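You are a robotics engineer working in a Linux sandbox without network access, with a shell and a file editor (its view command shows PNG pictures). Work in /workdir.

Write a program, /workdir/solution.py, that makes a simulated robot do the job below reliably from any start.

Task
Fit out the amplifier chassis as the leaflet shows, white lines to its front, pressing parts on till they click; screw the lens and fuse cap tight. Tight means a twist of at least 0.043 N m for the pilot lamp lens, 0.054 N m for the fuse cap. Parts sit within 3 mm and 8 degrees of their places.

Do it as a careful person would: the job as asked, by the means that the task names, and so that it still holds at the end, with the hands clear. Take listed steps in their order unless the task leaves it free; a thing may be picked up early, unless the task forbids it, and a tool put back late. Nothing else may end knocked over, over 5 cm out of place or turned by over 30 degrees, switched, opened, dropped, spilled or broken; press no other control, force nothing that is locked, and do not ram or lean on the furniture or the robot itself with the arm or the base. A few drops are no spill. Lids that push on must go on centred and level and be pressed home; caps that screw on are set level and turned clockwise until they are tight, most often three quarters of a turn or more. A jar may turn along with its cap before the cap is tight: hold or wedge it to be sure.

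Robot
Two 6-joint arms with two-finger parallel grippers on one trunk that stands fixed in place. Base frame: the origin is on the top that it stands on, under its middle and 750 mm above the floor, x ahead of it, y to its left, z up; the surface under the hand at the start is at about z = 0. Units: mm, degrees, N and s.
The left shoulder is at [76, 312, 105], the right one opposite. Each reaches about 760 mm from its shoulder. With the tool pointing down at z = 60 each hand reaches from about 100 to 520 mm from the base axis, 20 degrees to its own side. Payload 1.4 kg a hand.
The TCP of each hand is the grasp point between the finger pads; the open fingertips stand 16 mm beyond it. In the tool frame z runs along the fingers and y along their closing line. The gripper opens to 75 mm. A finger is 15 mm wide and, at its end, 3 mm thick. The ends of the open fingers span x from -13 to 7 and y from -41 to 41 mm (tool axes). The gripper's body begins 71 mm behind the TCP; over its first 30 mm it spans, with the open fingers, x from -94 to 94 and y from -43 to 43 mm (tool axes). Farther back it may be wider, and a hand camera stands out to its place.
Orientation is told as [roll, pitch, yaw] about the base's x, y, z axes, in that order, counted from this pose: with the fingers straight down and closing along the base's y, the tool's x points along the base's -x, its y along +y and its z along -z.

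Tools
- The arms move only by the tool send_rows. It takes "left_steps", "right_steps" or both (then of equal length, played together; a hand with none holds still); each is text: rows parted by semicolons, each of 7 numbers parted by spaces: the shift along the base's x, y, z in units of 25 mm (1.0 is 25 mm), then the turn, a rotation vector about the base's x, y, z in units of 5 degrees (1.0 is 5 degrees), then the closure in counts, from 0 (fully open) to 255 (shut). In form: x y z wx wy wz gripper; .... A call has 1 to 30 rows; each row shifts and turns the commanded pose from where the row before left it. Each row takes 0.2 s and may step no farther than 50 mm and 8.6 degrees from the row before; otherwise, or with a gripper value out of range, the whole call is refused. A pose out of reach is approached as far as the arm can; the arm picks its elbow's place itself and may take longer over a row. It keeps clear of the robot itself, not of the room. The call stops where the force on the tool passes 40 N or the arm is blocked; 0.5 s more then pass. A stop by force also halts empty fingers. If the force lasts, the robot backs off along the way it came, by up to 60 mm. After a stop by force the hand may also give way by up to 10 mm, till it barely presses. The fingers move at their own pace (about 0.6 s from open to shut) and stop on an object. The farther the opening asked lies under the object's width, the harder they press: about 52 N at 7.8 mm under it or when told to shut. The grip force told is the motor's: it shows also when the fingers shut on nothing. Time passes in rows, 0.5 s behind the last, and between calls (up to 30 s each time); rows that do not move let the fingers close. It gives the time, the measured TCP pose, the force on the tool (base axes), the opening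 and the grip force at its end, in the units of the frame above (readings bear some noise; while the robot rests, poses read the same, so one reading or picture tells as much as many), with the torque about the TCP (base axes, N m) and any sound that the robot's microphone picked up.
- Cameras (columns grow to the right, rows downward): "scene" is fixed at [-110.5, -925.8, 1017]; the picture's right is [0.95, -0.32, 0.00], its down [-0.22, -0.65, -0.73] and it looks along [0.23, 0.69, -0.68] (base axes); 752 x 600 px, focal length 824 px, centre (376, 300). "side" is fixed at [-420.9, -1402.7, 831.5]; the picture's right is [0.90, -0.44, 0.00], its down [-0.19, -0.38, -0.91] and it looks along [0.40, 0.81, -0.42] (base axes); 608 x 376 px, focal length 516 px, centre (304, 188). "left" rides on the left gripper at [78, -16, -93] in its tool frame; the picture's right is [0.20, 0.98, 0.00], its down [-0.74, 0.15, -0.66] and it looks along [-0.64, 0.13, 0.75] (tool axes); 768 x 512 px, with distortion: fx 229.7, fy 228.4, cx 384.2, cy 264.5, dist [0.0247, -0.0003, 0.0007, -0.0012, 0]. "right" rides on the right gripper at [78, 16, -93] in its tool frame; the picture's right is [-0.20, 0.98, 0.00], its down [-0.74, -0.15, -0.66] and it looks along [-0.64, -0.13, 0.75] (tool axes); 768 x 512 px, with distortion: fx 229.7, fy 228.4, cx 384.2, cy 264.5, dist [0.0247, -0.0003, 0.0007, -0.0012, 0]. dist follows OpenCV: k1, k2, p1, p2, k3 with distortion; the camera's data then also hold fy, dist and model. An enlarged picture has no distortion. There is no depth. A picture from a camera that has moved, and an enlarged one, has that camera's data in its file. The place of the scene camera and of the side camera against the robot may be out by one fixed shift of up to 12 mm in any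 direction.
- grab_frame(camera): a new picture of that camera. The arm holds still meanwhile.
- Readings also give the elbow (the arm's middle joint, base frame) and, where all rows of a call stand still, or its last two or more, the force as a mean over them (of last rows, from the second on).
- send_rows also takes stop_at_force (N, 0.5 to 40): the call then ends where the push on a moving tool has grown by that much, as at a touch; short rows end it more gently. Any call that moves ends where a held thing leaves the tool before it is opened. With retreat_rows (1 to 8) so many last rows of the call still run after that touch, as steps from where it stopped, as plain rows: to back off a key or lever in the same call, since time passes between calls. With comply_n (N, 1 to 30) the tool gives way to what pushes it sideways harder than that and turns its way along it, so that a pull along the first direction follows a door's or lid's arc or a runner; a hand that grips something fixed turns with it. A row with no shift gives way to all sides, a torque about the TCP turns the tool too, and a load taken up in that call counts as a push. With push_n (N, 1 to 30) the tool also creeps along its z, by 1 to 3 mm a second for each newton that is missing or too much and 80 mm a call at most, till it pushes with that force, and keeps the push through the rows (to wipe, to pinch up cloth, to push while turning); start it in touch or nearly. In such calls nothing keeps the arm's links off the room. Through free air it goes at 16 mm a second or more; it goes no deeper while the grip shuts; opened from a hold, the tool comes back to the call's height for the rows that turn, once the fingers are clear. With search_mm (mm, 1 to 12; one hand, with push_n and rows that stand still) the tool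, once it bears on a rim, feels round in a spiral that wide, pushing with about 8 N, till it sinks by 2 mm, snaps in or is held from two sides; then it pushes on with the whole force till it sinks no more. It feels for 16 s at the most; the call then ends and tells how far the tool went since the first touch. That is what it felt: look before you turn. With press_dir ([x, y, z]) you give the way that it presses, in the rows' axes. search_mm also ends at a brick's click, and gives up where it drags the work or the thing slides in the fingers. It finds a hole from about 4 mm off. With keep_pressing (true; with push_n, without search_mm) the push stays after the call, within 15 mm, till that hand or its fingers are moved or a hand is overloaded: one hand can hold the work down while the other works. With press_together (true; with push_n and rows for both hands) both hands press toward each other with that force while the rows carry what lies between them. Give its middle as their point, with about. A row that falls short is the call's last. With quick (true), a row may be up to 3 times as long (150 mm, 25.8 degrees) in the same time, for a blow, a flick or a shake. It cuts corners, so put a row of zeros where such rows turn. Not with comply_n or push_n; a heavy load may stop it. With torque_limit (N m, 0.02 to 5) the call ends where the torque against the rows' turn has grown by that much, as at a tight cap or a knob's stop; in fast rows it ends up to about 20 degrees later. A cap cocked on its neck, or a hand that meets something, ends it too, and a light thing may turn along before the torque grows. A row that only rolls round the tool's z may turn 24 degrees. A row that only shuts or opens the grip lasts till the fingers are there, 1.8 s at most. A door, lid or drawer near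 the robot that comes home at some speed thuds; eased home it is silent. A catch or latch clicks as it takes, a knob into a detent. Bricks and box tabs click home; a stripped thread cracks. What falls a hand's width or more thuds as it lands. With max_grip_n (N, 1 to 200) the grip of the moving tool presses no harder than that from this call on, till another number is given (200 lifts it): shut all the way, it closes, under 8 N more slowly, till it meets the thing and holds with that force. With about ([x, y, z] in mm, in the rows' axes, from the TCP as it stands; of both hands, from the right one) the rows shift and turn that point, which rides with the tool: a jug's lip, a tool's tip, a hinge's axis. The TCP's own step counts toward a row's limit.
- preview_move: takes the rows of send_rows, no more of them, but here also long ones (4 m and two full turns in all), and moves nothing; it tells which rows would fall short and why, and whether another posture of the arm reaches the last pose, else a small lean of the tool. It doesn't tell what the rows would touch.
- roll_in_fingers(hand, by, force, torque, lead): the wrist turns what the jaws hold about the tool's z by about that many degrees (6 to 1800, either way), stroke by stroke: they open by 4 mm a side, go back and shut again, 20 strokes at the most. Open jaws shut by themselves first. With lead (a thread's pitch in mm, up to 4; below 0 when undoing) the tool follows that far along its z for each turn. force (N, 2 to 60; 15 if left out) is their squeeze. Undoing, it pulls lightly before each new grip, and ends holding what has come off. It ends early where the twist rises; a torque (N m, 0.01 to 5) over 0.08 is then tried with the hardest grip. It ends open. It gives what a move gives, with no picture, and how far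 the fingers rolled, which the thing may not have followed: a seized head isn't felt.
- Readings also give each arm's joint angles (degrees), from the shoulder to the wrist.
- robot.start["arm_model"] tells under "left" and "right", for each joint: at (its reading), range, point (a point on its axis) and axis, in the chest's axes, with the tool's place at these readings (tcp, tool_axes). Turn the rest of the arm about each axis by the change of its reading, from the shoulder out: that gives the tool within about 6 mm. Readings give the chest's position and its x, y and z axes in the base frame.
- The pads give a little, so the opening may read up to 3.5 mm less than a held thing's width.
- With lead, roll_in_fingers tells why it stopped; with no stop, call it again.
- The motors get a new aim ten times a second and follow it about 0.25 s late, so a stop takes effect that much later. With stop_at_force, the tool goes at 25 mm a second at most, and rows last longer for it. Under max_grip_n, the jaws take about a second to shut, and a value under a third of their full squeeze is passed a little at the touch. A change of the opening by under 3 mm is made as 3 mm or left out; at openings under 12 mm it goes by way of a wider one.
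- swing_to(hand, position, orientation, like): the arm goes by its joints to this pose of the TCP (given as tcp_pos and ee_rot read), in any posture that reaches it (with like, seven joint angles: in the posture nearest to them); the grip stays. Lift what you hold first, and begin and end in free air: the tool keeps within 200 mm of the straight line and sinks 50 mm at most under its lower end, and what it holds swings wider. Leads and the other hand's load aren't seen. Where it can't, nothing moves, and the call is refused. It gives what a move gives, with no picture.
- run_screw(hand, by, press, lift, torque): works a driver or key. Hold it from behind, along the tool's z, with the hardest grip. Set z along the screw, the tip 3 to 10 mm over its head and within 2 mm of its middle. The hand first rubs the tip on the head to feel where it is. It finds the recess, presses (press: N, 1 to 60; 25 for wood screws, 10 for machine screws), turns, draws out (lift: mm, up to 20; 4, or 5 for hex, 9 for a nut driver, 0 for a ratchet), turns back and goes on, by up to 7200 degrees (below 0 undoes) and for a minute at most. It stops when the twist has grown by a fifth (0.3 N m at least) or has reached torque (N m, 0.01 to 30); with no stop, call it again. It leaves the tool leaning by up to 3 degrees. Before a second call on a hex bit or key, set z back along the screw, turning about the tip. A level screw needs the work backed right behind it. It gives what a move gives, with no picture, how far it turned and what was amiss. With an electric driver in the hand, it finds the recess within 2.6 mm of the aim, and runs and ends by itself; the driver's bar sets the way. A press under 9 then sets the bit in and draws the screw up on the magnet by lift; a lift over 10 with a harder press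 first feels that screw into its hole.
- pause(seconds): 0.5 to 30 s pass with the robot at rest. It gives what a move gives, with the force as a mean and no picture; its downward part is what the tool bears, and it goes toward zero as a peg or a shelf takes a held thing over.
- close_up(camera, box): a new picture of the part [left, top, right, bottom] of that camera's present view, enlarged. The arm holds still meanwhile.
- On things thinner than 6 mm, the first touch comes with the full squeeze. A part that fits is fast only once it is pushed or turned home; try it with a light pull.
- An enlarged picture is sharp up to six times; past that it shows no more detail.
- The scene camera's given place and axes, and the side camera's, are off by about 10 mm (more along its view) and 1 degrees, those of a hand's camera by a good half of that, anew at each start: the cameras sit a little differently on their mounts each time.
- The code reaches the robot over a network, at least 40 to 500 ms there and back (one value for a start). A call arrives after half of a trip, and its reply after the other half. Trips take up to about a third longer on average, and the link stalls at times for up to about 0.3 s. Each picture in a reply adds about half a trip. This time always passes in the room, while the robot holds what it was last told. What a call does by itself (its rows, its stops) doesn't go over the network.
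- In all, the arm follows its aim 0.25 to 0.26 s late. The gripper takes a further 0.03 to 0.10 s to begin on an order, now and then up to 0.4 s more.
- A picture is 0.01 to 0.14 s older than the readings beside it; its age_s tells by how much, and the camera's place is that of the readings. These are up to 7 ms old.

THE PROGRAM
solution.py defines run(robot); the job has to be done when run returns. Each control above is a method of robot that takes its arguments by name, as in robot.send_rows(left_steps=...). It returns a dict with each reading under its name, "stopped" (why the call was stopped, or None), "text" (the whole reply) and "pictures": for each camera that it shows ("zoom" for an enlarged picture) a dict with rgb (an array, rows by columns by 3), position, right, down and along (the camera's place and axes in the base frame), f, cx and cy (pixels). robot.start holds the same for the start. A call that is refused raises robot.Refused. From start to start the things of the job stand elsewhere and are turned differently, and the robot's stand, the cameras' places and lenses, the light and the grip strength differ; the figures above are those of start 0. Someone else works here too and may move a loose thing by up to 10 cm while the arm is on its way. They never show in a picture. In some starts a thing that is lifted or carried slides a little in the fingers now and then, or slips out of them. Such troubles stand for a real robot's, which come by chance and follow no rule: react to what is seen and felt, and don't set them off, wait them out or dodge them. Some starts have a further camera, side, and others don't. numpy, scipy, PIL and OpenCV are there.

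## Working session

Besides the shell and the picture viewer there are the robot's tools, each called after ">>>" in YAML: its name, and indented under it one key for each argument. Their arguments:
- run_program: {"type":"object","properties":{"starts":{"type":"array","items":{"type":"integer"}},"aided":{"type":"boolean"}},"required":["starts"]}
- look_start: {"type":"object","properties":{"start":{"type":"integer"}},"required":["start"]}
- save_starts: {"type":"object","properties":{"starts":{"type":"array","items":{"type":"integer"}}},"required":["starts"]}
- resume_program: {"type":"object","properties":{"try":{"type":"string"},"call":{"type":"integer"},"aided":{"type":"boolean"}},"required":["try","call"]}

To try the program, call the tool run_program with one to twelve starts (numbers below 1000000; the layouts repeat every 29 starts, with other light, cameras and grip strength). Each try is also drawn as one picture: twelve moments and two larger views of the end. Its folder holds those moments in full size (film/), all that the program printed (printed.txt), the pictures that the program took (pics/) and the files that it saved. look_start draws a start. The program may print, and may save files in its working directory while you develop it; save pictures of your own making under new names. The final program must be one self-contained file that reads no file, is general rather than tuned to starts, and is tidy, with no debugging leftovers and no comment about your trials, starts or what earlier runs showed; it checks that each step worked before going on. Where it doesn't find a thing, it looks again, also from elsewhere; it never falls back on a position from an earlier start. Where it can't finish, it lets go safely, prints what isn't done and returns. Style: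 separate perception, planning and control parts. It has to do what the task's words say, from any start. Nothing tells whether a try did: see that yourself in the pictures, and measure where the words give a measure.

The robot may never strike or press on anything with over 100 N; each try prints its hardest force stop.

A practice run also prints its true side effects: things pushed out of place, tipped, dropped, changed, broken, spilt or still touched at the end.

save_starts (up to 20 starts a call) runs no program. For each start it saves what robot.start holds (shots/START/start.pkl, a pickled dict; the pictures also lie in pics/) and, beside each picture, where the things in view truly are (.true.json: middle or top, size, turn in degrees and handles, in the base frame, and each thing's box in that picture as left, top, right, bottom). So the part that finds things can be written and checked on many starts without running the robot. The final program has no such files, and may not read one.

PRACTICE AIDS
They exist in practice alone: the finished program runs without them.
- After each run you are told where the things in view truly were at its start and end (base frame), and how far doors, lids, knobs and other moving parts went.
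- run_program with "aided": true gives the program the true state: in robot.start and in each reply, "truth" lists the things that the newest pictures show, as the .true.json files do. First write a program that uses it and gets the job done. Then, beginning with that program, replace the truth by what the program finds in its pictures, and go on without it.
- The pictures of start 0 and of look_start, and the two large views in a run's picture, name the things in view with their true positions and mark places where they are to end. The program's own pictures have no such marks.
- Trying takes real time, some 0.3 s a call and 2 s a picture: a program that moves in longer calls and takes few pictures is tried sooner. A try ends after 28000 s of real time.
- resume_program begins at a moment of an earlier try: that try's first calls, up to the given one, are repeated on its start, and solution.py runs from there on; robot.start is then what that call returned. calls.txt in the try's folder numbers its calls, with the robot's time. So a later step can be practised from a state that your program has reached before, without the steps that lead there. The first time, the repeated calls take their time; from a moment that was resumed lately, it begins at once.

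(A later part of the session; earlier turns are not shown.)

```bash
cd /workdir; cat src/i_cell.py src/j_job.py
```

```text
# ======================================================================================
# Control: both arms on the bench. Moves them clear of everything and looks for the parts.
# ======================================================================================

TIP_WINDOW = (256, 165, 512, 336)

# For each arm: where it looks to learn its errors (target, lean of the view, heading of the hand),
# where it then looks for parts, the area that this covers and the parts that are laid out there.
SIGHTS = {"left": [((0, 120, 59), (0, 0), None), ((-20, 280, 20), (0, 0), 70), ((0, 60, 59), (0, 0.3), -100),
                   ((-30, 180, 59), (0.2, 0), -80)],
          "right": [((-20, -170, 59), (0, 0), None), ((-30, -150, 59), (0, -0.2), 130), ((-30, -190, 40), (0, 0), -20)]}
LOOKS = {"left": [((-40, 290), (0, 0)), ((-40, 410), (0, 0)), ((0, 510), (0, -0.2)), ((60, 430), (0, 0)),
                  ((130, 460), (-0.2, -0.1)), ((130, 300), (-0.2, 0)), ((50, 290), (0, 0)), ((0, 360), (-0.5, 0))],
         "right": [((-105, -130), (-0.15, 0)), ((-80, -220), (0, 0)), ((-60, -310), (0, 0)), ((-60, -430), (0, 0)),
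                   ((50, -450), (0, 0)), ((50, -370), (0, 0)), ((50, -270), (0, 0))]}
AREAS = {"left": [(-125, 190, 205, 550)], "right": [(-135, 125, -520, -205), (-135, -90, -205, -60)]}
LAID_OUT = {"left": [POWER, RECTIFIER, CAPACITOR, PREAMP], "right": [SHIELD, LENS, CAP, BLACK_KNOB, RED_KNOB]}


class Cell:
    """The two arms with what is known of the bench."""

    def __init__(self, robot):
        self.arms = [Arm(robot, "left"), Arm(robot, "right")]
        self.edges, self.ground = bench_edges(), Ground()
        self.parts = []
        self.unseen = {"left": [block(AREAS["left"][0], 88.0)], "right": [block(AREAS["right"][0], 65.0)]}

    def other(self, arm):
        return self.arms[1 - self.arms.index(arm)]

    def things(self, arm, without=None):
        """What stands on the bench round an arm."""
        solids = floors() + fixtures() + furniture() + arm.stand_solids()
        return solids + [solid for part in self.parts if part is not without for solid in part.solids()]

    def clearance(self, arm, gap=0.0):
        room = Room(self.things(arm, arm.part) + self.unseen[arm.name] + self.other(arm).solids())
        return Clearance(arm.model, room, max(gap, arm.gap), arm.load)

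    def get_clear(self, arm):
        """Draws the hand straight away from whatever is close to it."""
        arm.aim = arm.read
        arm.glide(way_clear(self.clearance(arm), arm.q), stride=6.0)

    def travel(self, arm, goal, gap=None):
        """Takes an arm to a posture by a clear path, with its fingers going to a gap on the way."""
        clearance = self.clearance(arm, gap or 0.0)
        for margin in (16.0, 10.0, 6.0):
            if clearance.of_arm(arm.q) < 2 or margin < 16:
                self.get_clear(arm)
            path = plan_path(clearance, arm.q, goal, margin)
            if path:
                arm.closure = arm.closure if gap is None else closure_for(gap)
                return arm.follow(path)
        raise Setback(f"the {arm.name} arm finds no clear path")

    def rest(self, arm):
        if np.abs(arm.q - arm.rest_posture).max() > 6:
            self.travel(arm, arm.rest_posture)

    def aim(self, arm, target, distance, lean=(0, 0), heading_wanted=None):
        """Brings the camera over a target, leaning toward the arm's foot as far as it has to; False if it cannot."""
        clearance = self.clearance(arm, OPEN)
        home = unit((arm.foot - target) * (1, 1, 0))
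        for farther in (1.0, 1.12, 1.3):
            for inward in (0.0, 0.15, 0.3, -0.15, 0.5, 0.75, -0.3, 1.0, 1.4):
                eye = target + farther * distance * unit(vec(*lean, 1) + inward * home)
                posture = viewpoint(clearance, arm.q, eye, target, heading_wanted=heading_wanted)
                if posture is not None:
                    self.travel(arm, posture, OPEN)
                    return True
        return False

    def overview(self, arm):
        """A whole picture, placed by the bench's edges where it shows enough of them."""
        view = arm.picture()
        view.placed = locate_camera(arm.model, view.shot, view, self.edges, Room(self.things(arm)))
        return view

    def enlarged(self, arm, whole, target, zoom):
        half = vec(whole.width, whole.height) / (2 * zoom)
        middle = np.clip(whole.project(target), half, (whole.width, whole.height) - half)
        return arm.picture([*(middle - half), *(middle + half)])

    def scan_of(self, arm, whole, view, target, without=None):
        """Makes an enlarged picture ready, placed like the whole one that was taken with it."""
        view.T = whole.T @ inv(whole.shot.lens) @ view.shot.lens
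        view.tool = view.T @ inv(arm.model.lens(view.shot))
        balls = hand_balls(round(view.gap), arm.kinematics.sign_of_side)
        view.hand = np.column_stack([apply(view.tool, balls[:, :3]), balls[:, 3]])
        return Scan(view, Room(self.things(arm, without)), norm(view.eye - target))

    def look_at(self, arm, part):
        """A close picture of a part from where the arm is."""
        whole = self.overview(arm)
        if part is arm.part:
            part.T = arm.tool @ arm.held
        return self.scan_of(arm, whole, self.enlarged(arm, whole, part.middle, 2.5), part.middle, part)

    def look_again(self, arm, part):
        """Brings a resting part's pose up to date from where the arm is; False if it is not there."""
        return find_again(part, self.look_at(arm, part), self.ground, [other for other in self.parts if other is not part])

    def look_in_hand(self, arm):
        """Brings the held part's pose up to date; gives whether it has slid."""
        scan = self.look_at(arm, arm.part)
        arm.part.T = scan.view.tool @ arm.held
        slid = find_in_hand(arm.part, scan.view.tool, scan)
        arm.held = inv(scan.view.tool) @ arm.part.T
        return slid

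    def look_for_line(self, arm, part):
        """Looks at a standing part from one side after another till its white line shows; gives whether it has."""
        for turn in (0, 90, 180, 270, 45, 135, 225, 315):
            side = level(heading(part.T[:3, 0]) + turn)
            if not part.line_seen and self.aim(arm, part.middle, 190, 0.7 * side[:2]):
                self.look_again(arm, part)
        return part.line_seen

    def unfold(self):
        """Draws both hands in and up from where they start, before anything is known of the bench."""
        for arm in self.arms:
            arm.follow([arm.q, vec(arm.q[0], *arm.rest_posture[1:5], arm.q[5])])

    def find_bench(self, arm):
        side = arm.kinematics.sign_of_side
        for swing, shoulder, roll in ((-8, -20, 0), (-28, -15, -25), (-50, -3, -50), (10, -18, 10), (-35, -12, 20), (-58, 3, -30)):
            if side > 0 or swing < -40:
                arm.follow([arm.q, vec(side * swing, shoulder, 82 - shoulder, 83, 0, side * roll)])
                if self.overview(arm).placed:
                    return
        raise Setback("the chassis was not found")

    def survey(self, arm):
        """Lets an arm learn its errors, and finds the parts at its end of the bench."""
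        self.find_bench(arm)
        tips, pictures, calibrated = [], [], False
        sights = [(vec(*target), 215, lean, facing) for target, lean, facing in SIGHTS[arm.name]]
        looks = [(vec(*target, 15), 238, lean, None) for target, lean in LOOKS[arm.name]]
        for number, (target, *how) in enumerate(sights + looks):
            if not self.aim(arm, target, *how):
                continue
            whole = self.overview(arm)
            if number >= len(sights):
                pictures.append((whole, self.enlarged(arm, whole, target, 2.0), target))
            if not calibrated:
                tips = tips[-5:] + [arm.picture(TIP_WINDOW)]
                calibrated = len(tips) == 6 and locate_fingertips(arm.model, tips, arm.gap)
        if not calibrated:
            raise Setback(f"the {arm.name} camera does not show its fingertips")
        for whole, _, _ in pictures:
            place_again(arm.model, whole, self.edges, Room(self.things(arm)))
        scans = [self.scan_of(arm, *picture) for picture in pictures]
        self.parts += find_parts({kind: kind.count for kind in LAID_OUT[arm.name]}, AREAS[arm.name], scans, self.ground)
        self.parts += find_parts({FUSE: self.missing()[FUSE]}, [square(FUSE_STAND, 5)], scans, self.ground)
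        self.unseen[arm.name] = []
        self.rest(arm)

    def missing(self):
        return {kind: kind.count - sum(part.kind is kind for part in self.parts) for kind in KINDS}

    def search(self, kind, near, within=np.inf, leans=((0, 0),)):
        """Looks for a missing part in ever wider circles round a place; gives whether it was found."""
        spots = [vec(x, y, 0) for x in (-170, -60, 40, 140) for y in range(-550, 551, 110)]
        spots = [near * (1, 1, 0)] + sorted(spots, key=lambda spot: norm((spot - near)[:2]))
        for lean in leans:
            for spot in spots:
                arm = min(self.arms, key=lambda arm: norm(arm.foot - spot))
                target = spot + (self.ground.under(spot) + 10) * EZ
                if norm((spot - near)[:2]) > within:
                    break
                self.rest(self.other(arm))
                if not self.aim(arm, target, 235, lean):
                    continue
                whole = self.overview(arm)
                scan = self.scan_of(arm, whole, self.enlarged(arm, whole, target, 2.0), target)
                for balls in [part.balls() for part in self.parts] + [fixture_balls()]:
                    scan.cover(balls)
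                found = find_parts(self.missing(), [square(spot, 85)], [scan], self.ground, self.parts)
                self.parts += found
                if any(part.kind is kind for part in found):
                    return True
        return False


# ======================================================================================
# Control: taking, putting down and fitting the parts
# ======================================================================================

HOVER = 7.0
TIGHT = 0.1  # N m; well over what the lens and the cap need
SCREW_GRIP = {LENS: 18, CAP: 32}


class Job:
    def __init__(self, robot):
        self.cell, self.seats = Cell(robot), leaflet()
        self.whim, self.random = 0.0, np.random.default_rng(0)

    # -- choosing

    def planner(self, part, seat, spare=12.0):
        cell = self.cell
        rooms = {arm: Room(cell.things(arm, part) + cell.other(arm).solids(cell.other(arm).rest_posture)) for arm in cell.arms}
        return Planner(rooms, cell.ground, part, seat, self.whim, self.random, spare)

    def loose(self, kind):
        return [part for part in self.cell.parts if part.kind is kind and not part.fitted]

    def choose(self, seat):
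        """The next move toward filling a seat."""
        if not self.loose(seat.kind):
            side = next((name for name, kinds in LAID_OUT.items() if seat.kind in kinds), "left")
            middle = np.reshape(AREAS[side][0], (2, 2)).mean(1)
            if not self.cell.search(seat.kind, vec(*middle, 0), leans=((0, 0), (-0.6, 0), (0, 0.5), (0, -0.5))):
                raise GiveUp(f"no {seat.kind.name} is to be seen")
        move = next_move([self.planner(part, seat) for part in self.loose(seat.kind)])
        for spare in (12.0, 8.0):
            move = move or next_move([self.planner(part, seat, spare).reach_in() for part in self.loose(seat.kind)])
        if move is None:
            raise Setback(f"no way is found to take a {seat.kind.name}")
        return move

    def allows(self, move, tool):
        """Whether the hand that makes a move can be at a pose."""
        arm, cell = move.arm, self.cell
        hand = Clearance(arm.model, Room(cell.things(arm, move.part)), move.opening)
        return arm.kinematics.margin(arm.model.joints(tool)) > 2.5 and hand.of_hand(tool) > -1.5

    # -- taking

    def take(self, move, seat):
        """Grips and lifts the part; False if a close look shows that the move has to be planned anew."""
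        arm, part, cell = move.arm, move.part, self.cell
        back = pose(p=-way_back(part.kind, move.grip) * EZ)
        before = Part(part.kind, part.T)
        cell.rest(cell.other(arm))
        cell.travel(arm, arm.posture(part.T @ move.grip @ back), move.opening)
        if not find_again(part, cell.look_at(arm, part), cell.ground):
            self.look_round_for(part)
            return False
        if move.seated and part.kind.line and not part.line_seen:
            part.line_hidden = not cell.look_for_line(arm, part)
            return False
        tool = shifted(turned(before.T, rotvec(align(before.axis, part.axis)), before.middle), part.middle - before.middle) @ move.grip
        if (norm(part.middle - before.middle) > 8 or angle_between(part.axis, before.axis) > 12
                or not self.allows(move, tool) or not self.allows(move, move.tool_at_end(inv(tool) @ part.T))):
            return False
        arm.aim = arm.read
        arm.glide(tool @ back)
        arm.settle(tool @ back, 1.2, 2)
        arm.glide(tool)
        if pose_gap(arm.tool, tool)[0] > 5:
            raise Setback(f"the fingers met something on their way to the {part.kind.name}")
        arm.settle(tool, 1.3, 1)
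        arm.grip(part, SCREW_GRIP.get(part.kind, 200))
        if not 0.55 * move.gap < arm.gap < 2 * part.kind.radius + 3:
            arm.release(move.opening)
            raise Setback(f"the fingers did not close on the {part.kind.name}")
        part.line_seen, part.line_hidden = part.line_seen and before.tilt < 30, False
        arm.glide(*way_out(cell.clearance(arm), arm.tool, part), stride=6.0)
        return True

    def look_round_for(self, part):
        """Forgets a part that is not where it was thought to be, and looks for it near there."""
        self.cell.parts.remove(part)
        self.cell.search(part.kind, part.middle, 170)

    # -- putting down

    def bring(self, move, height):
        """Carries the part to this height over its place and looks at it; gives the tool's pose for the place."""
        arm = move.arm
        self.cell.travel(arm, arm.posture(shifted(move.tool_at_end(arm.held), height * EZ)))
        self.cell.look_in_hand(arm)
        tool = move.tool_at_end(arm.held)
        if not self.allows(move, tool):
            raise Setback(f"the {move.part.kind.name} has slid in the fingers")
        arm.aim = arm.read
        return tool

    def let_go(self, move):
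        arm = move.arm
        back = way_back(move.part.kind, inv(arm.held))
        arm.release(move.opening)
        arm.glide(arm.aimed @ pose(p=-back * EZ))

    def touch_down(self, arm, tool, depths):
        """Aims ever deeper under a pose till the held part bears on something, and leaves it resting there."""
        for depth in depths:
            arm.glide(shifted(tool, -depth * EZ), stride=4.0)
            over = arm.tool[2, 3] - tool[2, 3]
            if over > 2 - depth:
                break
        arm.glide(shifted(tool, (over - 0.3) * EZ))

    def park(self, move):
        self.touch_down(move.arm, self.bring(move, 14.0), (4, 9, 14))
        self.let_go(move)

    def put_down(self, arm, seat):
        """Puts a held part down wherever its present hold allows."""
        arm.glide(shifted(arm.tool, 2 * EZ))
        self.cell.look_in_hand(arm)
        planner = self.planner(arm.part, seat).take_only_by([(arm, inv(arm.held), 0.0)])
        move = next_move([planner], (Planner.upright, Planner.laid_down))
        if move is None:
            raise Setback(f"no place is found for the {arm.part.kind.name}")
        self.park(move)

    # -- fitting

    def slip_past(self, arm, tool_at, rim, thorough):
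        """Lowers the held part onto a rim and rubs it round there till it sinks; gives whether it has."""
        arm.glide(tool_at(rim - 7), stride=3.5)
        touch = arm.part.T[2, 3]
        if touch < rim - 3.5 and not thorough:
            return True
        for inner, outer in ((1, 2.5), (2.5, 4), (4, 5.5), (5.5, 7), (6, 3), (3, 1)):
            spiral = [shifted(tool_at(touch - 2.5), radius * level(45 * i)) for i, radius in enumerate(np.linspace(inner, outer, 24))]
            arm.glide(*spiral, tool_at(touch - 2.5), tool_at(touch - 7), stride=6.0)
            if arm.part.T[2, 3] < max(touch - 2.7, rim - 3.5):
                return True
        return False

    def press_home(self, arm, tool_at):
        """Presses ever harder till the part clicks; gives whether it has."""
        for force in (12, 20, 28, 35):
            if arm.clicked:
                break
            arm.press(arm.posture(tool_at(arm.part.T[2, 3])), force)
        arm.glide(tool_at(arm.part.T[2, 3]))
        return arm.clicked

    def sweep(self, move, tool, seat):
        """How far the open hand can turn about a seat's axis from a pose, backward and forward."""
        arm = move.arm
        hand = Clearance(arm.model, Room(self.cell.things(arm, move.part)), move.opening - 4)

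        def free(angle):
            T = turned(tool, angle * EZ, seat.place)
            return arm.kinematics.margin(arm.model.joints(T)) > 5 and hand.of_hand(T) > min(hand.of_hand(tool) - 0.5, 2.0)

        first, last = (next(angle for angle in range(0, 361 * way, 4 * way) if not free(angle + 4 * way)) for way in (1, -1))
        if first - last < 36:
            raise Setback(f"there is no room to turn the {move.part.kind.name}")
        return first, last

    def screw(self, move, tool_at, seat):
        """Turns the part clockwise, stroke by stroke, till it is tight; gives whether it is."""
        arm, part = move.arm, move.part
        start = arm.part.T[2, 3]
        first, last = self.sweep(move, tool_at(seat.home + 1), seat)
        angle, done = 0.0, 0.0

        def height(done):
            return max(start - seat.lead * done / 360, seat.home)

        def at(angle, done, over=0.0):
            return turned(tool_at(height(done) + over), angle * EZ, seat.place)

        while done < 2400:
            stops = 0
            while angle > last + 8 and stops < 2:
                push = -4.0 if done < 300 else -2.0
                stopped = arm.twist([at(a, done + angle - a, push) for a in np.arange(angle - 6, last - 1, -6)], TIGHT)
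                turn = (angle - heading((arm.tool @ inv(tool_at(0)))[:3, 0]) + 30) % 360 - 30
                angle, done = angle - turn, done + turn
                if not stopped:
                    break
                stops = stops + 1 if turn < 20 else 1
            arm.glide(at(angle, done))
            if stops == 2:
                return done > 300
            arm.release(move.opening - 4)
            arm.glide(*[at(a, done, 3.0) for a in np.linspace(angle, first, math.ceil((first - angle) / 8.2) + 1)], at(first, done))
            arm.settle(at(first, done), 1.0, 2)
            part.T, angle = seat.pose(height(done)), first
            arm.grip(part, SCREW_GRIP[part.kind] * (1 if done < 1400 else 1.5))
        return False

    def lower(self, arm, tool_at, seat):
        self.touch_down(arm, tool_at(seat.home), (3,))
        return arm.part.T[2, 3] < seat.home + 4

    def make_fast(self, move, tool_at, seat):
        if seat.lead:
            return self.screw(move, tool_at, seat)
        return self.press_home(move.arm, tool_at) if seat.pressed else self.lower(move.arm, tool_at, seat)

    def is_stuck(self, arm, tool_at):
        """Pulls lightly at the held part; gives whether it stays where it is."""
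        height = arm.part.T[2, 3]
        arm.glide(tool_at(height + 8), stride=3.0)
        if arm.part.T[2, 3] > height + 3:
            return False
        arm.glide(tool_at(height))
        return True

    def fit(self, move, seat):
        """Brings the held part to its seat and makes it fast there."""
        arm, part = move.arm, move.part
        if seat.lead:
            back = self.sweep(move, move.tool_at_end(arm.held), seat)[0]
            move.place = turned(move.place, (back - 4) * EZ, seat.place)
        for attempt in range(3):
            tool = self.bring(move, seat.clear + HOVER - seat.home)

            def tool_at(height):
                return shifted(tool, (height - seat.home) * EZ)

            arm.glide(tool_at(seat.clear + 3))
            arm.settle(tool_at(seat.clear + 3))
            arm.clicked = False
            sunk = all(self.slip_past(arm, tool_at, rim, attempt > 0 or seat.lead) for rim in seat.rims)
            fast = sunk and self.make_fast(move, tool_at, seat)
            if fast or self.is_stuck(arm, tool_at):
                height = part.T[2, 3]
                self.let_go(move)
                part.T, part.fitted = pose(rot(EZ * heading(part.T[:3, 0])), seat.pose(seat.home)[:3, 3]), True
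                if not fast and (seat.lead or height > seat.home + 2):
                    raise GiveUp(f"the {part.kind.name} is on the {seat.name}, but not home")
                return self.check(arm, part)
            arm.glide(tool_at(seat.clear + HOVER), stride=4.0)
        part.line_seen = False
        raise Setback(f"the {part.kind.name} does not go onto the {seat.name}")

    def check(self, arm, part):
        """Sees that a part has stayed on its seat."""
        if find_on_seat(part, self.cell.look_at(arm, part)):
            return
        for lean in ((-0.6, 0), (0, 0.6), (0, -0.6)):
            if self.cell.aim(arm, part.middle, 190, lean) and find_on_seat(part, self.cell.look_at(arm, part)):
                return
        self.look_round_for(part)

    # -- the whole job

    def recover(self, seat):
        """Gets both hands empty and into free air after a setback."""
        for arm in self.cell.arms:
            part = arm.part
            if part and arm.gap < 0.5 * arm.held_gap:
                arm.part = None
                self.look_round_for(part)
            elif part:
                self.put_down(arm, seat)
            elif self.cell.clearance(arm).of_arm(arm.q) < 4:
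                arm.glide(arm.tool @ pose(p=-25 * EZ))

    def fill(self, seat):
        self.whim, troubled = 0.0, False
        for _ in range(16):
            try:
                if troubled:
                    self.recover(seat)
                troubled = False
                move = self.choose(seat)
                if not self.take(move, seat):
                    self.whim += 0.2
                elif move.seated:
                    self.fit(move, seat)
                else:
                    self.park(move)
                if move.part.fitted and move.part in self.cell.parts:
                    return
            except Setback as setback:
                print(f"{seat.kind.name}: {setback}")
                self.whim, troubled = self.whim + 0.7, True
        raise GiveUp(f"the {seat.kind.name} could not be fitted")

    def run(self):
        self.cell.unfold()
        for arm in self.cell.arms:
            self.cell.survey(arm)
        while self.seats:
            self.fill(self.seats[0])
            self.seats.pop(0)

    def drop_off(self, arm):
        """Lowers the held part straight down onto whatever is there, and lets go."""
        self.touch_down(arm, arm.tool, range(6, 200, 6))
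        arm.release(arm.gap + 12)
        arm.glide(shifted(arm.aimed, 30 * EZ))

    def finish(self):
        """Lets go safely of what is still held, and takes the hands away."""
        for arm in self.cell.arms:
            steps = [lambda: arm.part and self.put_down(arm, self.seats[0]), lambda: arm.part and self.drop_off(arm),
                     lambda: self.cell.rest(arm)]
            for step in steps:
                try:
                    step()
                except Setback as setback:
                    print(f"While clearing away: {setback}.")


def run(robot):
    cv2.setNumThreads(1)
    job = Job(robot)
    try:
        job.run()
    except (Setback, GiveUp) as reason:
        print(f"Stopped: {reason}.")
    job.finish()
    print("Not done: " + "; ".join(f"{seat.kind.name} on the {seat.name}" for seat in job.seats) if job.seats else "All parts are fitted.")
```

```bash
cd /workdir; cat src/c_register.py
```

```text
# ======================================================================================
# Perception: where a camera stands, from the edges of the chassis, the racks and the mat
# ======================================================================================

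BRIGHTER = unit(vec(1, 1, 1))


class Edges:
    """Points on edges, each with its tangent and the change of colour across it."""

    def __init__(self, points, tangents, colours):
        self.points, self.tangents = points, unit(tangents)
        self.colours = np.broadcast_to(unit(colours), points.shape)

    def __len__(self):
        return len(self.points)

    def __getitem__(self, chosen):
        return Edges(self.points[chosen], self.tangents[chosen], self.colours[chosen])

    @staticmethod
    def joined(parts):
        return Edges(*[np.concatenate([getattr(e, name) for e in parts]) for name in ("points", "tangents", "colours")])

    @staticmethod
    def circle(centre, radius, outward, count=20):
        a = np.linspace(0, 2 * math.pi, count, endpoint=False)
        u = np.column_stack([np.cos(a), np.sin(a), 0 * a])
        return Edges(centre + radius * u, np.cross(EZ, u), outward)

    @staticmethod
    def line(corners, rightward, spacing):
        parts = []
        for a, b in zip(corners[:-1], corners[1:]):
            count = max(1, round(norm(b - a) / spacing))
            points = a + np.outer((np.arange(count) + 0.5) / count, b - a)
            parts.append(Edges(points, np.tile(b - a, (count, 1)), rightward))
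        return Edges.joined(parts)

    @staticmethod
    def rectangle(outline, z, outward, spacing):
        x0, x1, y0, y1 = outline
        corners = [vec(x, y, z) for x, y in ((x0, y0), (x1, y0), (x1, y1), (x0, y1), (x0, y0))]
        return Edges.line(corners, outward, spacing)

    def in_picture(self, view, T=None):
        """The edges' pixels and their normals there."""
        pixels = view.project(self.points, T)
        t = unit(view.project(self.points + 0.1 * self.tangents, T) - pixels)
        return pixels, np.column_stack([-t[:, 1], t[:, 0]])


def bench_edges():
    wood = vec(1, 0.7, 0.3)
    parts = [Edges.rectangle(STRIP, CHASSIS_TOP + 0.4, vec(-0.6, 1, 1), 7),
             Edges.rectangle(MAT, MAT_TOP, vec(1, 0.3, -0.8), 9),
             Edges.rectangle(BIG_RACK, BIG_RACK_TOP + 0.3, -wood, 8),
             Edges.rectangle(SMALL_RACK, SMALL_RACK_TOP + 0.3, -wood, 7),
             Edges.circle(FUSE_HOLDER + 0.3 * EZ, 3.6, BRIGHTER, 10),
             Edges.circle(FUSE_HOLDER + 0.3 * EZ, 6.7, vec(1, 0.1, 0.1), 12)]
    ends = Edges.rectangle(CHASSIS, CHASSIS_TOP + 0.4, -BRIGHTER, 8)
    parts.append(ends[np.abs(ends.tangents[:, 0]) > 0.5])
    for p in OCTAL_SOCKETS:
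        parts += [Edges.circle(p + 0.3 * EZ, 10.2, vec(1, 0.6, 0.5)), Edges.circle(p + 0.3 * EZ, 16.3, vec(0, 1, 1))]
    for p in NOVAL_SOCKETS:
        parts += [Edges.circle(p + 0.3 * EZ, 6.5, BRIGHTER, 16), Edges.circle(p + 0.3 * EZ, 10.6, -BRIGHTER, 16)]
    parts += [Edges.circle(p + 0.3 * EZ, 11.0, BRIGHTER, 16) for p in BIG_HOLES]
    parts += [Edges.circle(p + 0.3 * EZ, 7.3, BRIGHTER, 14) for p in SMALL_HOLES]
    return Edges.joined(parts)


def nudged(T, change):
    """T shifted by the first three numbers and turned about its own axes by the last three."""
    return pose(T[:3, :3] @ rot(change[3:]), T[:3, 3] + change[:3])


def nudge_between(A, B):
    return np.concatenate([B[:3, 3] - A[:3, 3], cv2.Rodrigues(A[:3, :3].T @ B[:3, :3])[0].ravel() * 180 / math.pi])


def project_nudged(view, points, changes):
    """The pixels of the points for many small changes of the camera's pose."""
    R = view.T[:3, :3] @ Rotation.from_rotvec(changes[:, 3:], degrees=True).as_matrix()
    return view.pixels_of((points - view.eye - changes[:, None, :3]) @ R)


def best_guess(score, spread, first=2000, rounds=6, draws=400):
    """The vector near zero that scores best, by drawing ever closer round the best so far.

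    spread is a square root of the covariance to begin with."""
    random = np.random.default_rng(0)
    guesses = random.normal(size=(first, len(spread))) @ spread.T
    guesses[0], kept = 0, draws // 20
    for step in range(rounds + 1):
        scores = np.concatenate([score(guesses[i:i + 210]) for i in range(0, len(guesses), 210)])
        best = guesses[np.argsort(-scores)[:kept]]
        noise = random.normal(size=(draws, len(spread))) @ spread.T * 0.55 ** (step + 1)
        guesses = np.concatenate([best, best[random.integers(0, kept, draws)] + noise])
    return best[0], float(scores.max())


def slopes(view, blur):
    """The picture's relative change per pixel along its rows and its columns, as six channels."""
    smooth = view.blurred(blur) + 12.0
    return [cv2.Sobel(smooth, -1, dx, 1 - dx) / (8 * smooth) for dx in (1, 0)]


def edge_strength(view, gradient, pixels, normals, colours):
    across = view.sample(pixels, gradient[0]) * normals[:, :1] + view.sample(pixels, gradient[1]) * normals[:, 1:]
    return np.sum(across * colours, -1) * view.inside(pixels)


def nearest_edges(view, pixels, normals, colours, reach):
    """How far along each normal the edge truly lies, and how strong it is."""
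    steps = np.arange(-reach - 1.5, reach + 1.51, 0.5)
    profile = view.sample(pixels[:, None] + steps[:, None] * normals[:, None], view.blurred())
    profile = np.einsum("nkc,nc->nk", profile, colours / (profile.mean(1) + 12.0))
    slope, steps = profile[:, 2:] - profile[:, :-2], steps[1:-1]
    k = np.argmax((slope * np.exp(-0.5 * (steps / reach) ** 2))[:, 1:-1], 1) + 1
    before, peak, after = (slope[np.arange(len(k)), k + d] for d in (-1, 0, 1))
    between = np.clip(0.5 * (before - after) / np.minimum(before - 2 * peak + after, -1e-6), -1, 1)
    return steps[k] + 0.5 * between, peak * (peak >= before) * (peak >= after)


def edges_in_sight(view, edges, room):
    rise = unit(view.eye - edges.points)[:, 2]
    edges = edges[view.shows(edges.points, 4) & (rise > 0.45)]
    return edges[~room.hides(view.eye, edges.points)] if len(edges) else edges


def search_colours(view, spread):
    """Moves the camera to where the red strip and the blue mat fit the picture best."""
    grid = np.stack(np.meshgrid(np.arange(10.0, view.width, 13), np.arange(4.0, 200, 7)), -1).reshape(-1, 2)
    r, g, b = np.log(view.sample(grid, view.blurred()) + 8.0).T
    red, blue = np.clip((r - g - 0.35) * 4, -1, 1), np.clip((b - r - 0.22) * 5, -1, 1)
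    rays = view.rays(grid) @ view.T[:3, :3]

    def score(changes):
        d = rays @ (view.T[:3, :3] @ Rotation.from_rotvec(changes[:, 3:], degrees=True).as_matrix()).transpose(0, 2, 1)
        eye = view.eye + changes[:, None, :3]

        def hits(outline, z):
            p = eye + d * ((z - eye[..., 2:]) / np.minimum(d[..., 2:], -0.05))
            return (p[..., 0] > outline[0]) & (p[..., 0] < outline[1]) & (p[..., 1] > outline[2]) & (p[..., 1] < outline[3])

        mat = hits(MAT, MAT_TOP) & ~hits(CHASSIS, CHASSIS_TOP) & ~hits(CHASSIS, MAT_TOP)
        mat &= ~hits(BIG_RACK, BIG_RACK_TOP) & ~hits(SMALL_RACK, SMALL_RACK_TOP)
        return (2 * hits(STRIP, CHASSIS_TOP) @ red + mat @ blue) / len(grid)

    view.T = nudged(view.T, best_guess(score, spread, 3000, 7)[0])


def search_edges(view, edges, spread):
    """Moves the camera to where the edges fit the picture best."""
    gradient, normals = slopes(view, 1.8), edges.in_picture(view)[1]

    def score(changes):
        strength = edge_strength(view, gradient, project_nudged(view, edges.points, changes), normals, edges.colours)
        return np.tanh(strength / 0.08).mean(1)

    view.T = nudged(view.T, best_guess(score, spread)[0])


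def fit_edges(view, edges, covariance, reaches):
    """Refines the camera's pose, starting from one with this covariance.

    Gives the information that the picture holds about the pose, and the share of edges that fit."""
    start, change, prior = view.T, np.zeros(6), np.linalg.inv(covariance)
    for reach in reaches:
        pixels, normals = edges.in_picture(view)
        offset, strength = nearest_edges(view, pixels, normals, edges.colours, reach)
        J = np.sum((project_nudged(view, edges.points, 0.01 * np.eye(6)) - pixels) * normals, -1).T / 0.01
        step = np.zeros(6)
        for _ in range(6):
            weight = (strength > 0.06) / (1 + ((offset - J @ step) / (reach / 5)) ** 2) / 0.7 ** 2
            information = J.T @ (J * weight[:, None])
            step = np.linalg.solve(information + prior, J.T @ (weight * offset) - prior @ change)
        change += step
        view.T = nudged(start, change)
    return information, float(np.mean((strength > 0.06) & (np.abs(offset - J @ step) < 0.8)))


# ======================================================================================
# Perception: where each hand truly is. The joints' zeros, their sag, the arm's foot and the
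# camera's mount are all a little off; pictures of the bench and of the fingertips tell how.
# ======================================================================================

CAMERA_AT = vec(78.0, 0.0, -93.0)
FINGERTIP = vec(7.0, 1.8, 15.0)
FINGER_OUTLINE = np.array([(-4, 0, 12.4), (-1.6, 0, 13.9), (6, 0, 14), (7.3, 0.6, 14.3), FINGERTIP, (7, 3, 14),
                           (7, 3.5, 11.8), (7, 4.4, 7), (7, 5.5, -0.3), (7, 6.3, -4.7)])


class Shot:
    """What is known of a hand picture: the joints, and the lens's pose on the tool as told."""

    def __init__(self, joints, play, lens):
        self.joints, self.play, self.lens = joints, play, lens
        self.T = self.weight = None


class ArmModel:
    """Takes joint readings to the true poses of the tool and its camera in the bench frame."""

    ZERO, SAG, PLAY, FOOT, MOUNT = slice(0, 6), slice(6, 12), 12, slice(13, 19), slice(19, 25)
    SPREAD = vec(2, 2, 2, 2.5, 2.5, 4, 0.01, 0.15, 0.2, 0.5, 0.8, 0.8, 0.15, 40, 100, 5, 0.8, 0.8, 3, 4, 4, 4, 0.6, 0.6, 0.6)
    SCATTER = np.diag(vec(0.3, 0.3, 0.3, 0.08, 0.08, 0.08) ** 2)

    def __init__(self, kinematics, bench):
        self.kinematics, self.bench = kinematics, bench
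        self.x, self.covariance = np.zeros(len(self.SPREAD)), np.diag(self.SPREAD ** 2)
        self.prior, self.pull = np.diag(self.SPREAD ** -2.0), np.zeros(len(self.SPREAD))
        self.shots, self.tips = [], []

    def _foot(self, x):
        base = self.kinematics.base
        return pose(rot(x[self.FOOT][3:]), base - self.bench + x[self.FOOT][:3]) @ pose(p=-base)

    def _mount(self, x):
        return nudged(pose(p=CAMERA_AT), x[self.MOUNT]) @ pose(p=-CAMERA_AT)

    def _errors(self, q, play, x):
        errors = x[self.ZERO] + x[self.SAG] * self.kinematics.loads(q)
        errors[0] -= x[self.PLAY] * play
        return errors

    def chain(self, q, play=0.0, x=None):
        x = self.x if x is None else x
        points, T = self.kinematics.chain(q + self._errors(q, play, x))
        foot = self._foot(x)
        return apply(foot, points), foot @ T

    def tool(self, q, play=0.0):
        return self.chain(q, play)[1]

    def joints(self, T, play=0.0):
        """The readings at which the tool truly has this pose; not a number out of reach."""
        q = self.kinematics.inverse(inv(self._foot(self.x)) @ T)
        return q if np.isnan(q).any() else q - self._errors(q - self.x[self.ZERO], play, self.x)

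    def rough_joints(self, poses):
        """The readings for many poses at once, leaving out the sag."""
        return self.kinematics.inverse(inv(self._foot(self.x)) @ poses) - self.x[self.ZERO]

    def on_bench(self, point):
        """A point of the robot's base frame in the bench frame."""
        return apply(self._foot(self.x), point)

    def lens(self, shot):
        """The true pose of a picture's lens in the tool frame."""
        return self._mount(self.x) @ shot.lens

    def camera(self, shot, x=None):
        x = self.x if x is None else x
        return self.chain(shot.joints, shot.play, x)[1] @ self._mount(x) @ shot.lens

    def doubt(self, shot):
        """The covariance of the camera's pose as it is reckoned from the joints."""
        T = self.camera(shot)
        J = np.array([nudge_between(T, self.camera(shot, self.x + 0.01 * e)) for e in np.eye(len(self.x))]).T / 0.01
        return J @ self.covariance @ J.T + self.SCATTER

    def learn_view(self, shot, T, information):
        shot.T = T
        shot.weight = np.linalg.cholesky(np.linalg.inv(np.linalg.inv(information + 1e-4 * np.eye(6)) + self.SCATTER)).T
        if len(self.shots) >= 6:
            self._fold(self.shots.pop(0))
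        self.shots.append(shot)
        self._fit()

    def learn_tips(self, lens, directions, points):
        """Takes the directions, in the lens's axes, in which these points of the tool were seen."""
        self.tips = [(lens, d, p) for d, p in zip(directions, points)]
        self._fit()

    def _misfit(self, x, shots, tips):
        parts = [s.weight @ nudge_between(s.T, self.camera(s, x)) for s in shots]
        for lens, direction, point in tips:
            parts.append((unit(apply(inv(self._mount(x) @ lens), point)) - direction) / 0.0015)
        return np.concatenate(parts)

    def _linearised(self, shots, tips):
        misfit = self._misfit(self.x, shots, tips)
        return misfit, np.array([self._misfit(self.x + 0.01 * e, shots, tips) - misfit for e in np.eye(len(self.x))]).T / 0.01

    def _fold(self, shot):
        """Keeps what an old picture told, at half its weight, without keeping the picture."""
        misfit, J = self._linearised([shot], [])
        weight = 0.5 / np.sqrt(1 + (misfit / 2) ** 2)
        self.prior = self.prior + J.T @ (J * weight[:, None])
        self.pull = self.pull + J.T @ (weight * (J @ self.x - misfit))

    def _fit(self):
        for _ in range(4):
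            misfit, J = self._linearised(self.shots, self.tips)
            step = np.zeros(len(self.x))
            for _ in range(5):
                weight = 1 / np.sqrt(1 + ((misfit + J @ step) / 2) ** 2)
                self.covariance = np.linalg.inv(J.T @ (J * weight[:, None]) + self.prior)
                step = -self.covariance @ (J.T @ (weight * misfit) + self.prior @ self.x - self.pull)
            self.x = self.x + step
            if np.abs(step / self.SPREAD).max() < 0.25:
                break


def locate_camera(model, shot, view, edges, room):
    """Finds the camera's pose from the bench's edges and lets the arm's model learn from it."""
    doubt = model.doubt(shot)
    view.T = model.camera(shot)
    if math.sqrt(doubt[1, 1]) > 30:
        search_colours(view, np.linalg.cholesky(doubt))
        doubt = np.diag(vec(3, 3, 4, 1, 1, 1) ** 2)
    seen = edges_in_sight(view, edges, room)
    fewest = 20 if np.trace(doubt) < 6 else 40
    if len(seen) < fewest:
        return False
    middle = seen.points.mean(0)[None]
    sway = project_nudged(view, middle, np.linalg.cholesky(doubt).T) - view.project(middle)
    if norm(sway) > 2.0:
        search_edges(view, seen, 1.5 * np.linalg.cholesky(doubt))
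        seen = edges_in_sight(view, edges, room)
    information, share = fit_edges(view, seen, 25 * doubt, (4, 3, 2, 2))
    if share < 0.45 or share * len(seen) < fewest:
        view.T = model.camera(shot)
        return False
    model.learn_view(shot, view.T, information)
    view.T = model.camera(shot)
    fit_edges(view, seen, 4 * model.SCATTER, (2, 2))
    return True


def place_again(model, view, edges, room):
    """Places an earlier picture by what the arm's model has learnt since."""
    view.T = model.camera(view.shot)
    if view.placed:
        fit_edges(view, edges_in_sight(view, edges, room), 4 * model.SCATTER, (2, 2))


def locate_fingertips(model, views, gap):
    """Finds the open fingers' outlines in pictures that share one lens, and lets the model learn from them."""
    view, shot = views[0], views[0].shot
    gradients = [slopes(v, 1.2) for v in views]
    outlines = [(FINGER_OUTLINE + EY * gap / 2) * (1, side, 1) for side in (1, -1)]
    fingers = [Edges.line(outline[::-side], BRIGHTER, 0.7) for outline, side in zip(outlines, (1, -1))]

    def score(edges, T, shifts):
        pixels, normals = edges.in_picture(view, T)
        strength = np.array([edge_strength(view, g, pixels + shifts[:, None], normals, edges.colours) for g in gradients])
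        return np.sqrt(np.maximum(np.tanh(strength / 0.08).mean(0), 0) + 0.01).mean(1)

    for reach in (80, 6):
        T, steps = model.lens(shot), np.arange(-reach, reach + 1, 2.0)
        shifts = np.stack(np.meshgrid(steps, steps), -1).reshape(-1, 2)
        maps = [np.array([score(edges, T, row) for row in np.split(shifts, len(steps))]) for edges in fingers]
        middle = shifts[np.argmax(sum(ndimage.maximum_filter(m, (9, 15)) for m in maps) + 0.1 * sum(maps))]
        near = np.all(np.abs(shifts - middle) <= (15, 9), 1)
        directions = []
        for edges, outline, fits in zip(fingers, outlines, maps):
            rough = shifts[np.argmax(fits.ravel() * near)]
            fine, fit = best_guess(lambda s: score(edges, T, rough + s), 1.5 * np.eye(2), 200, 2)
            if fit < 0.5:
                return False
            directions.append(view.rays(view.project(outline[4], T) + rough + fine) @ view.T[:3, :3])
        model.learn_tips(shot.lens, directions, [outline[4] for outline in outlines])
    return True
```

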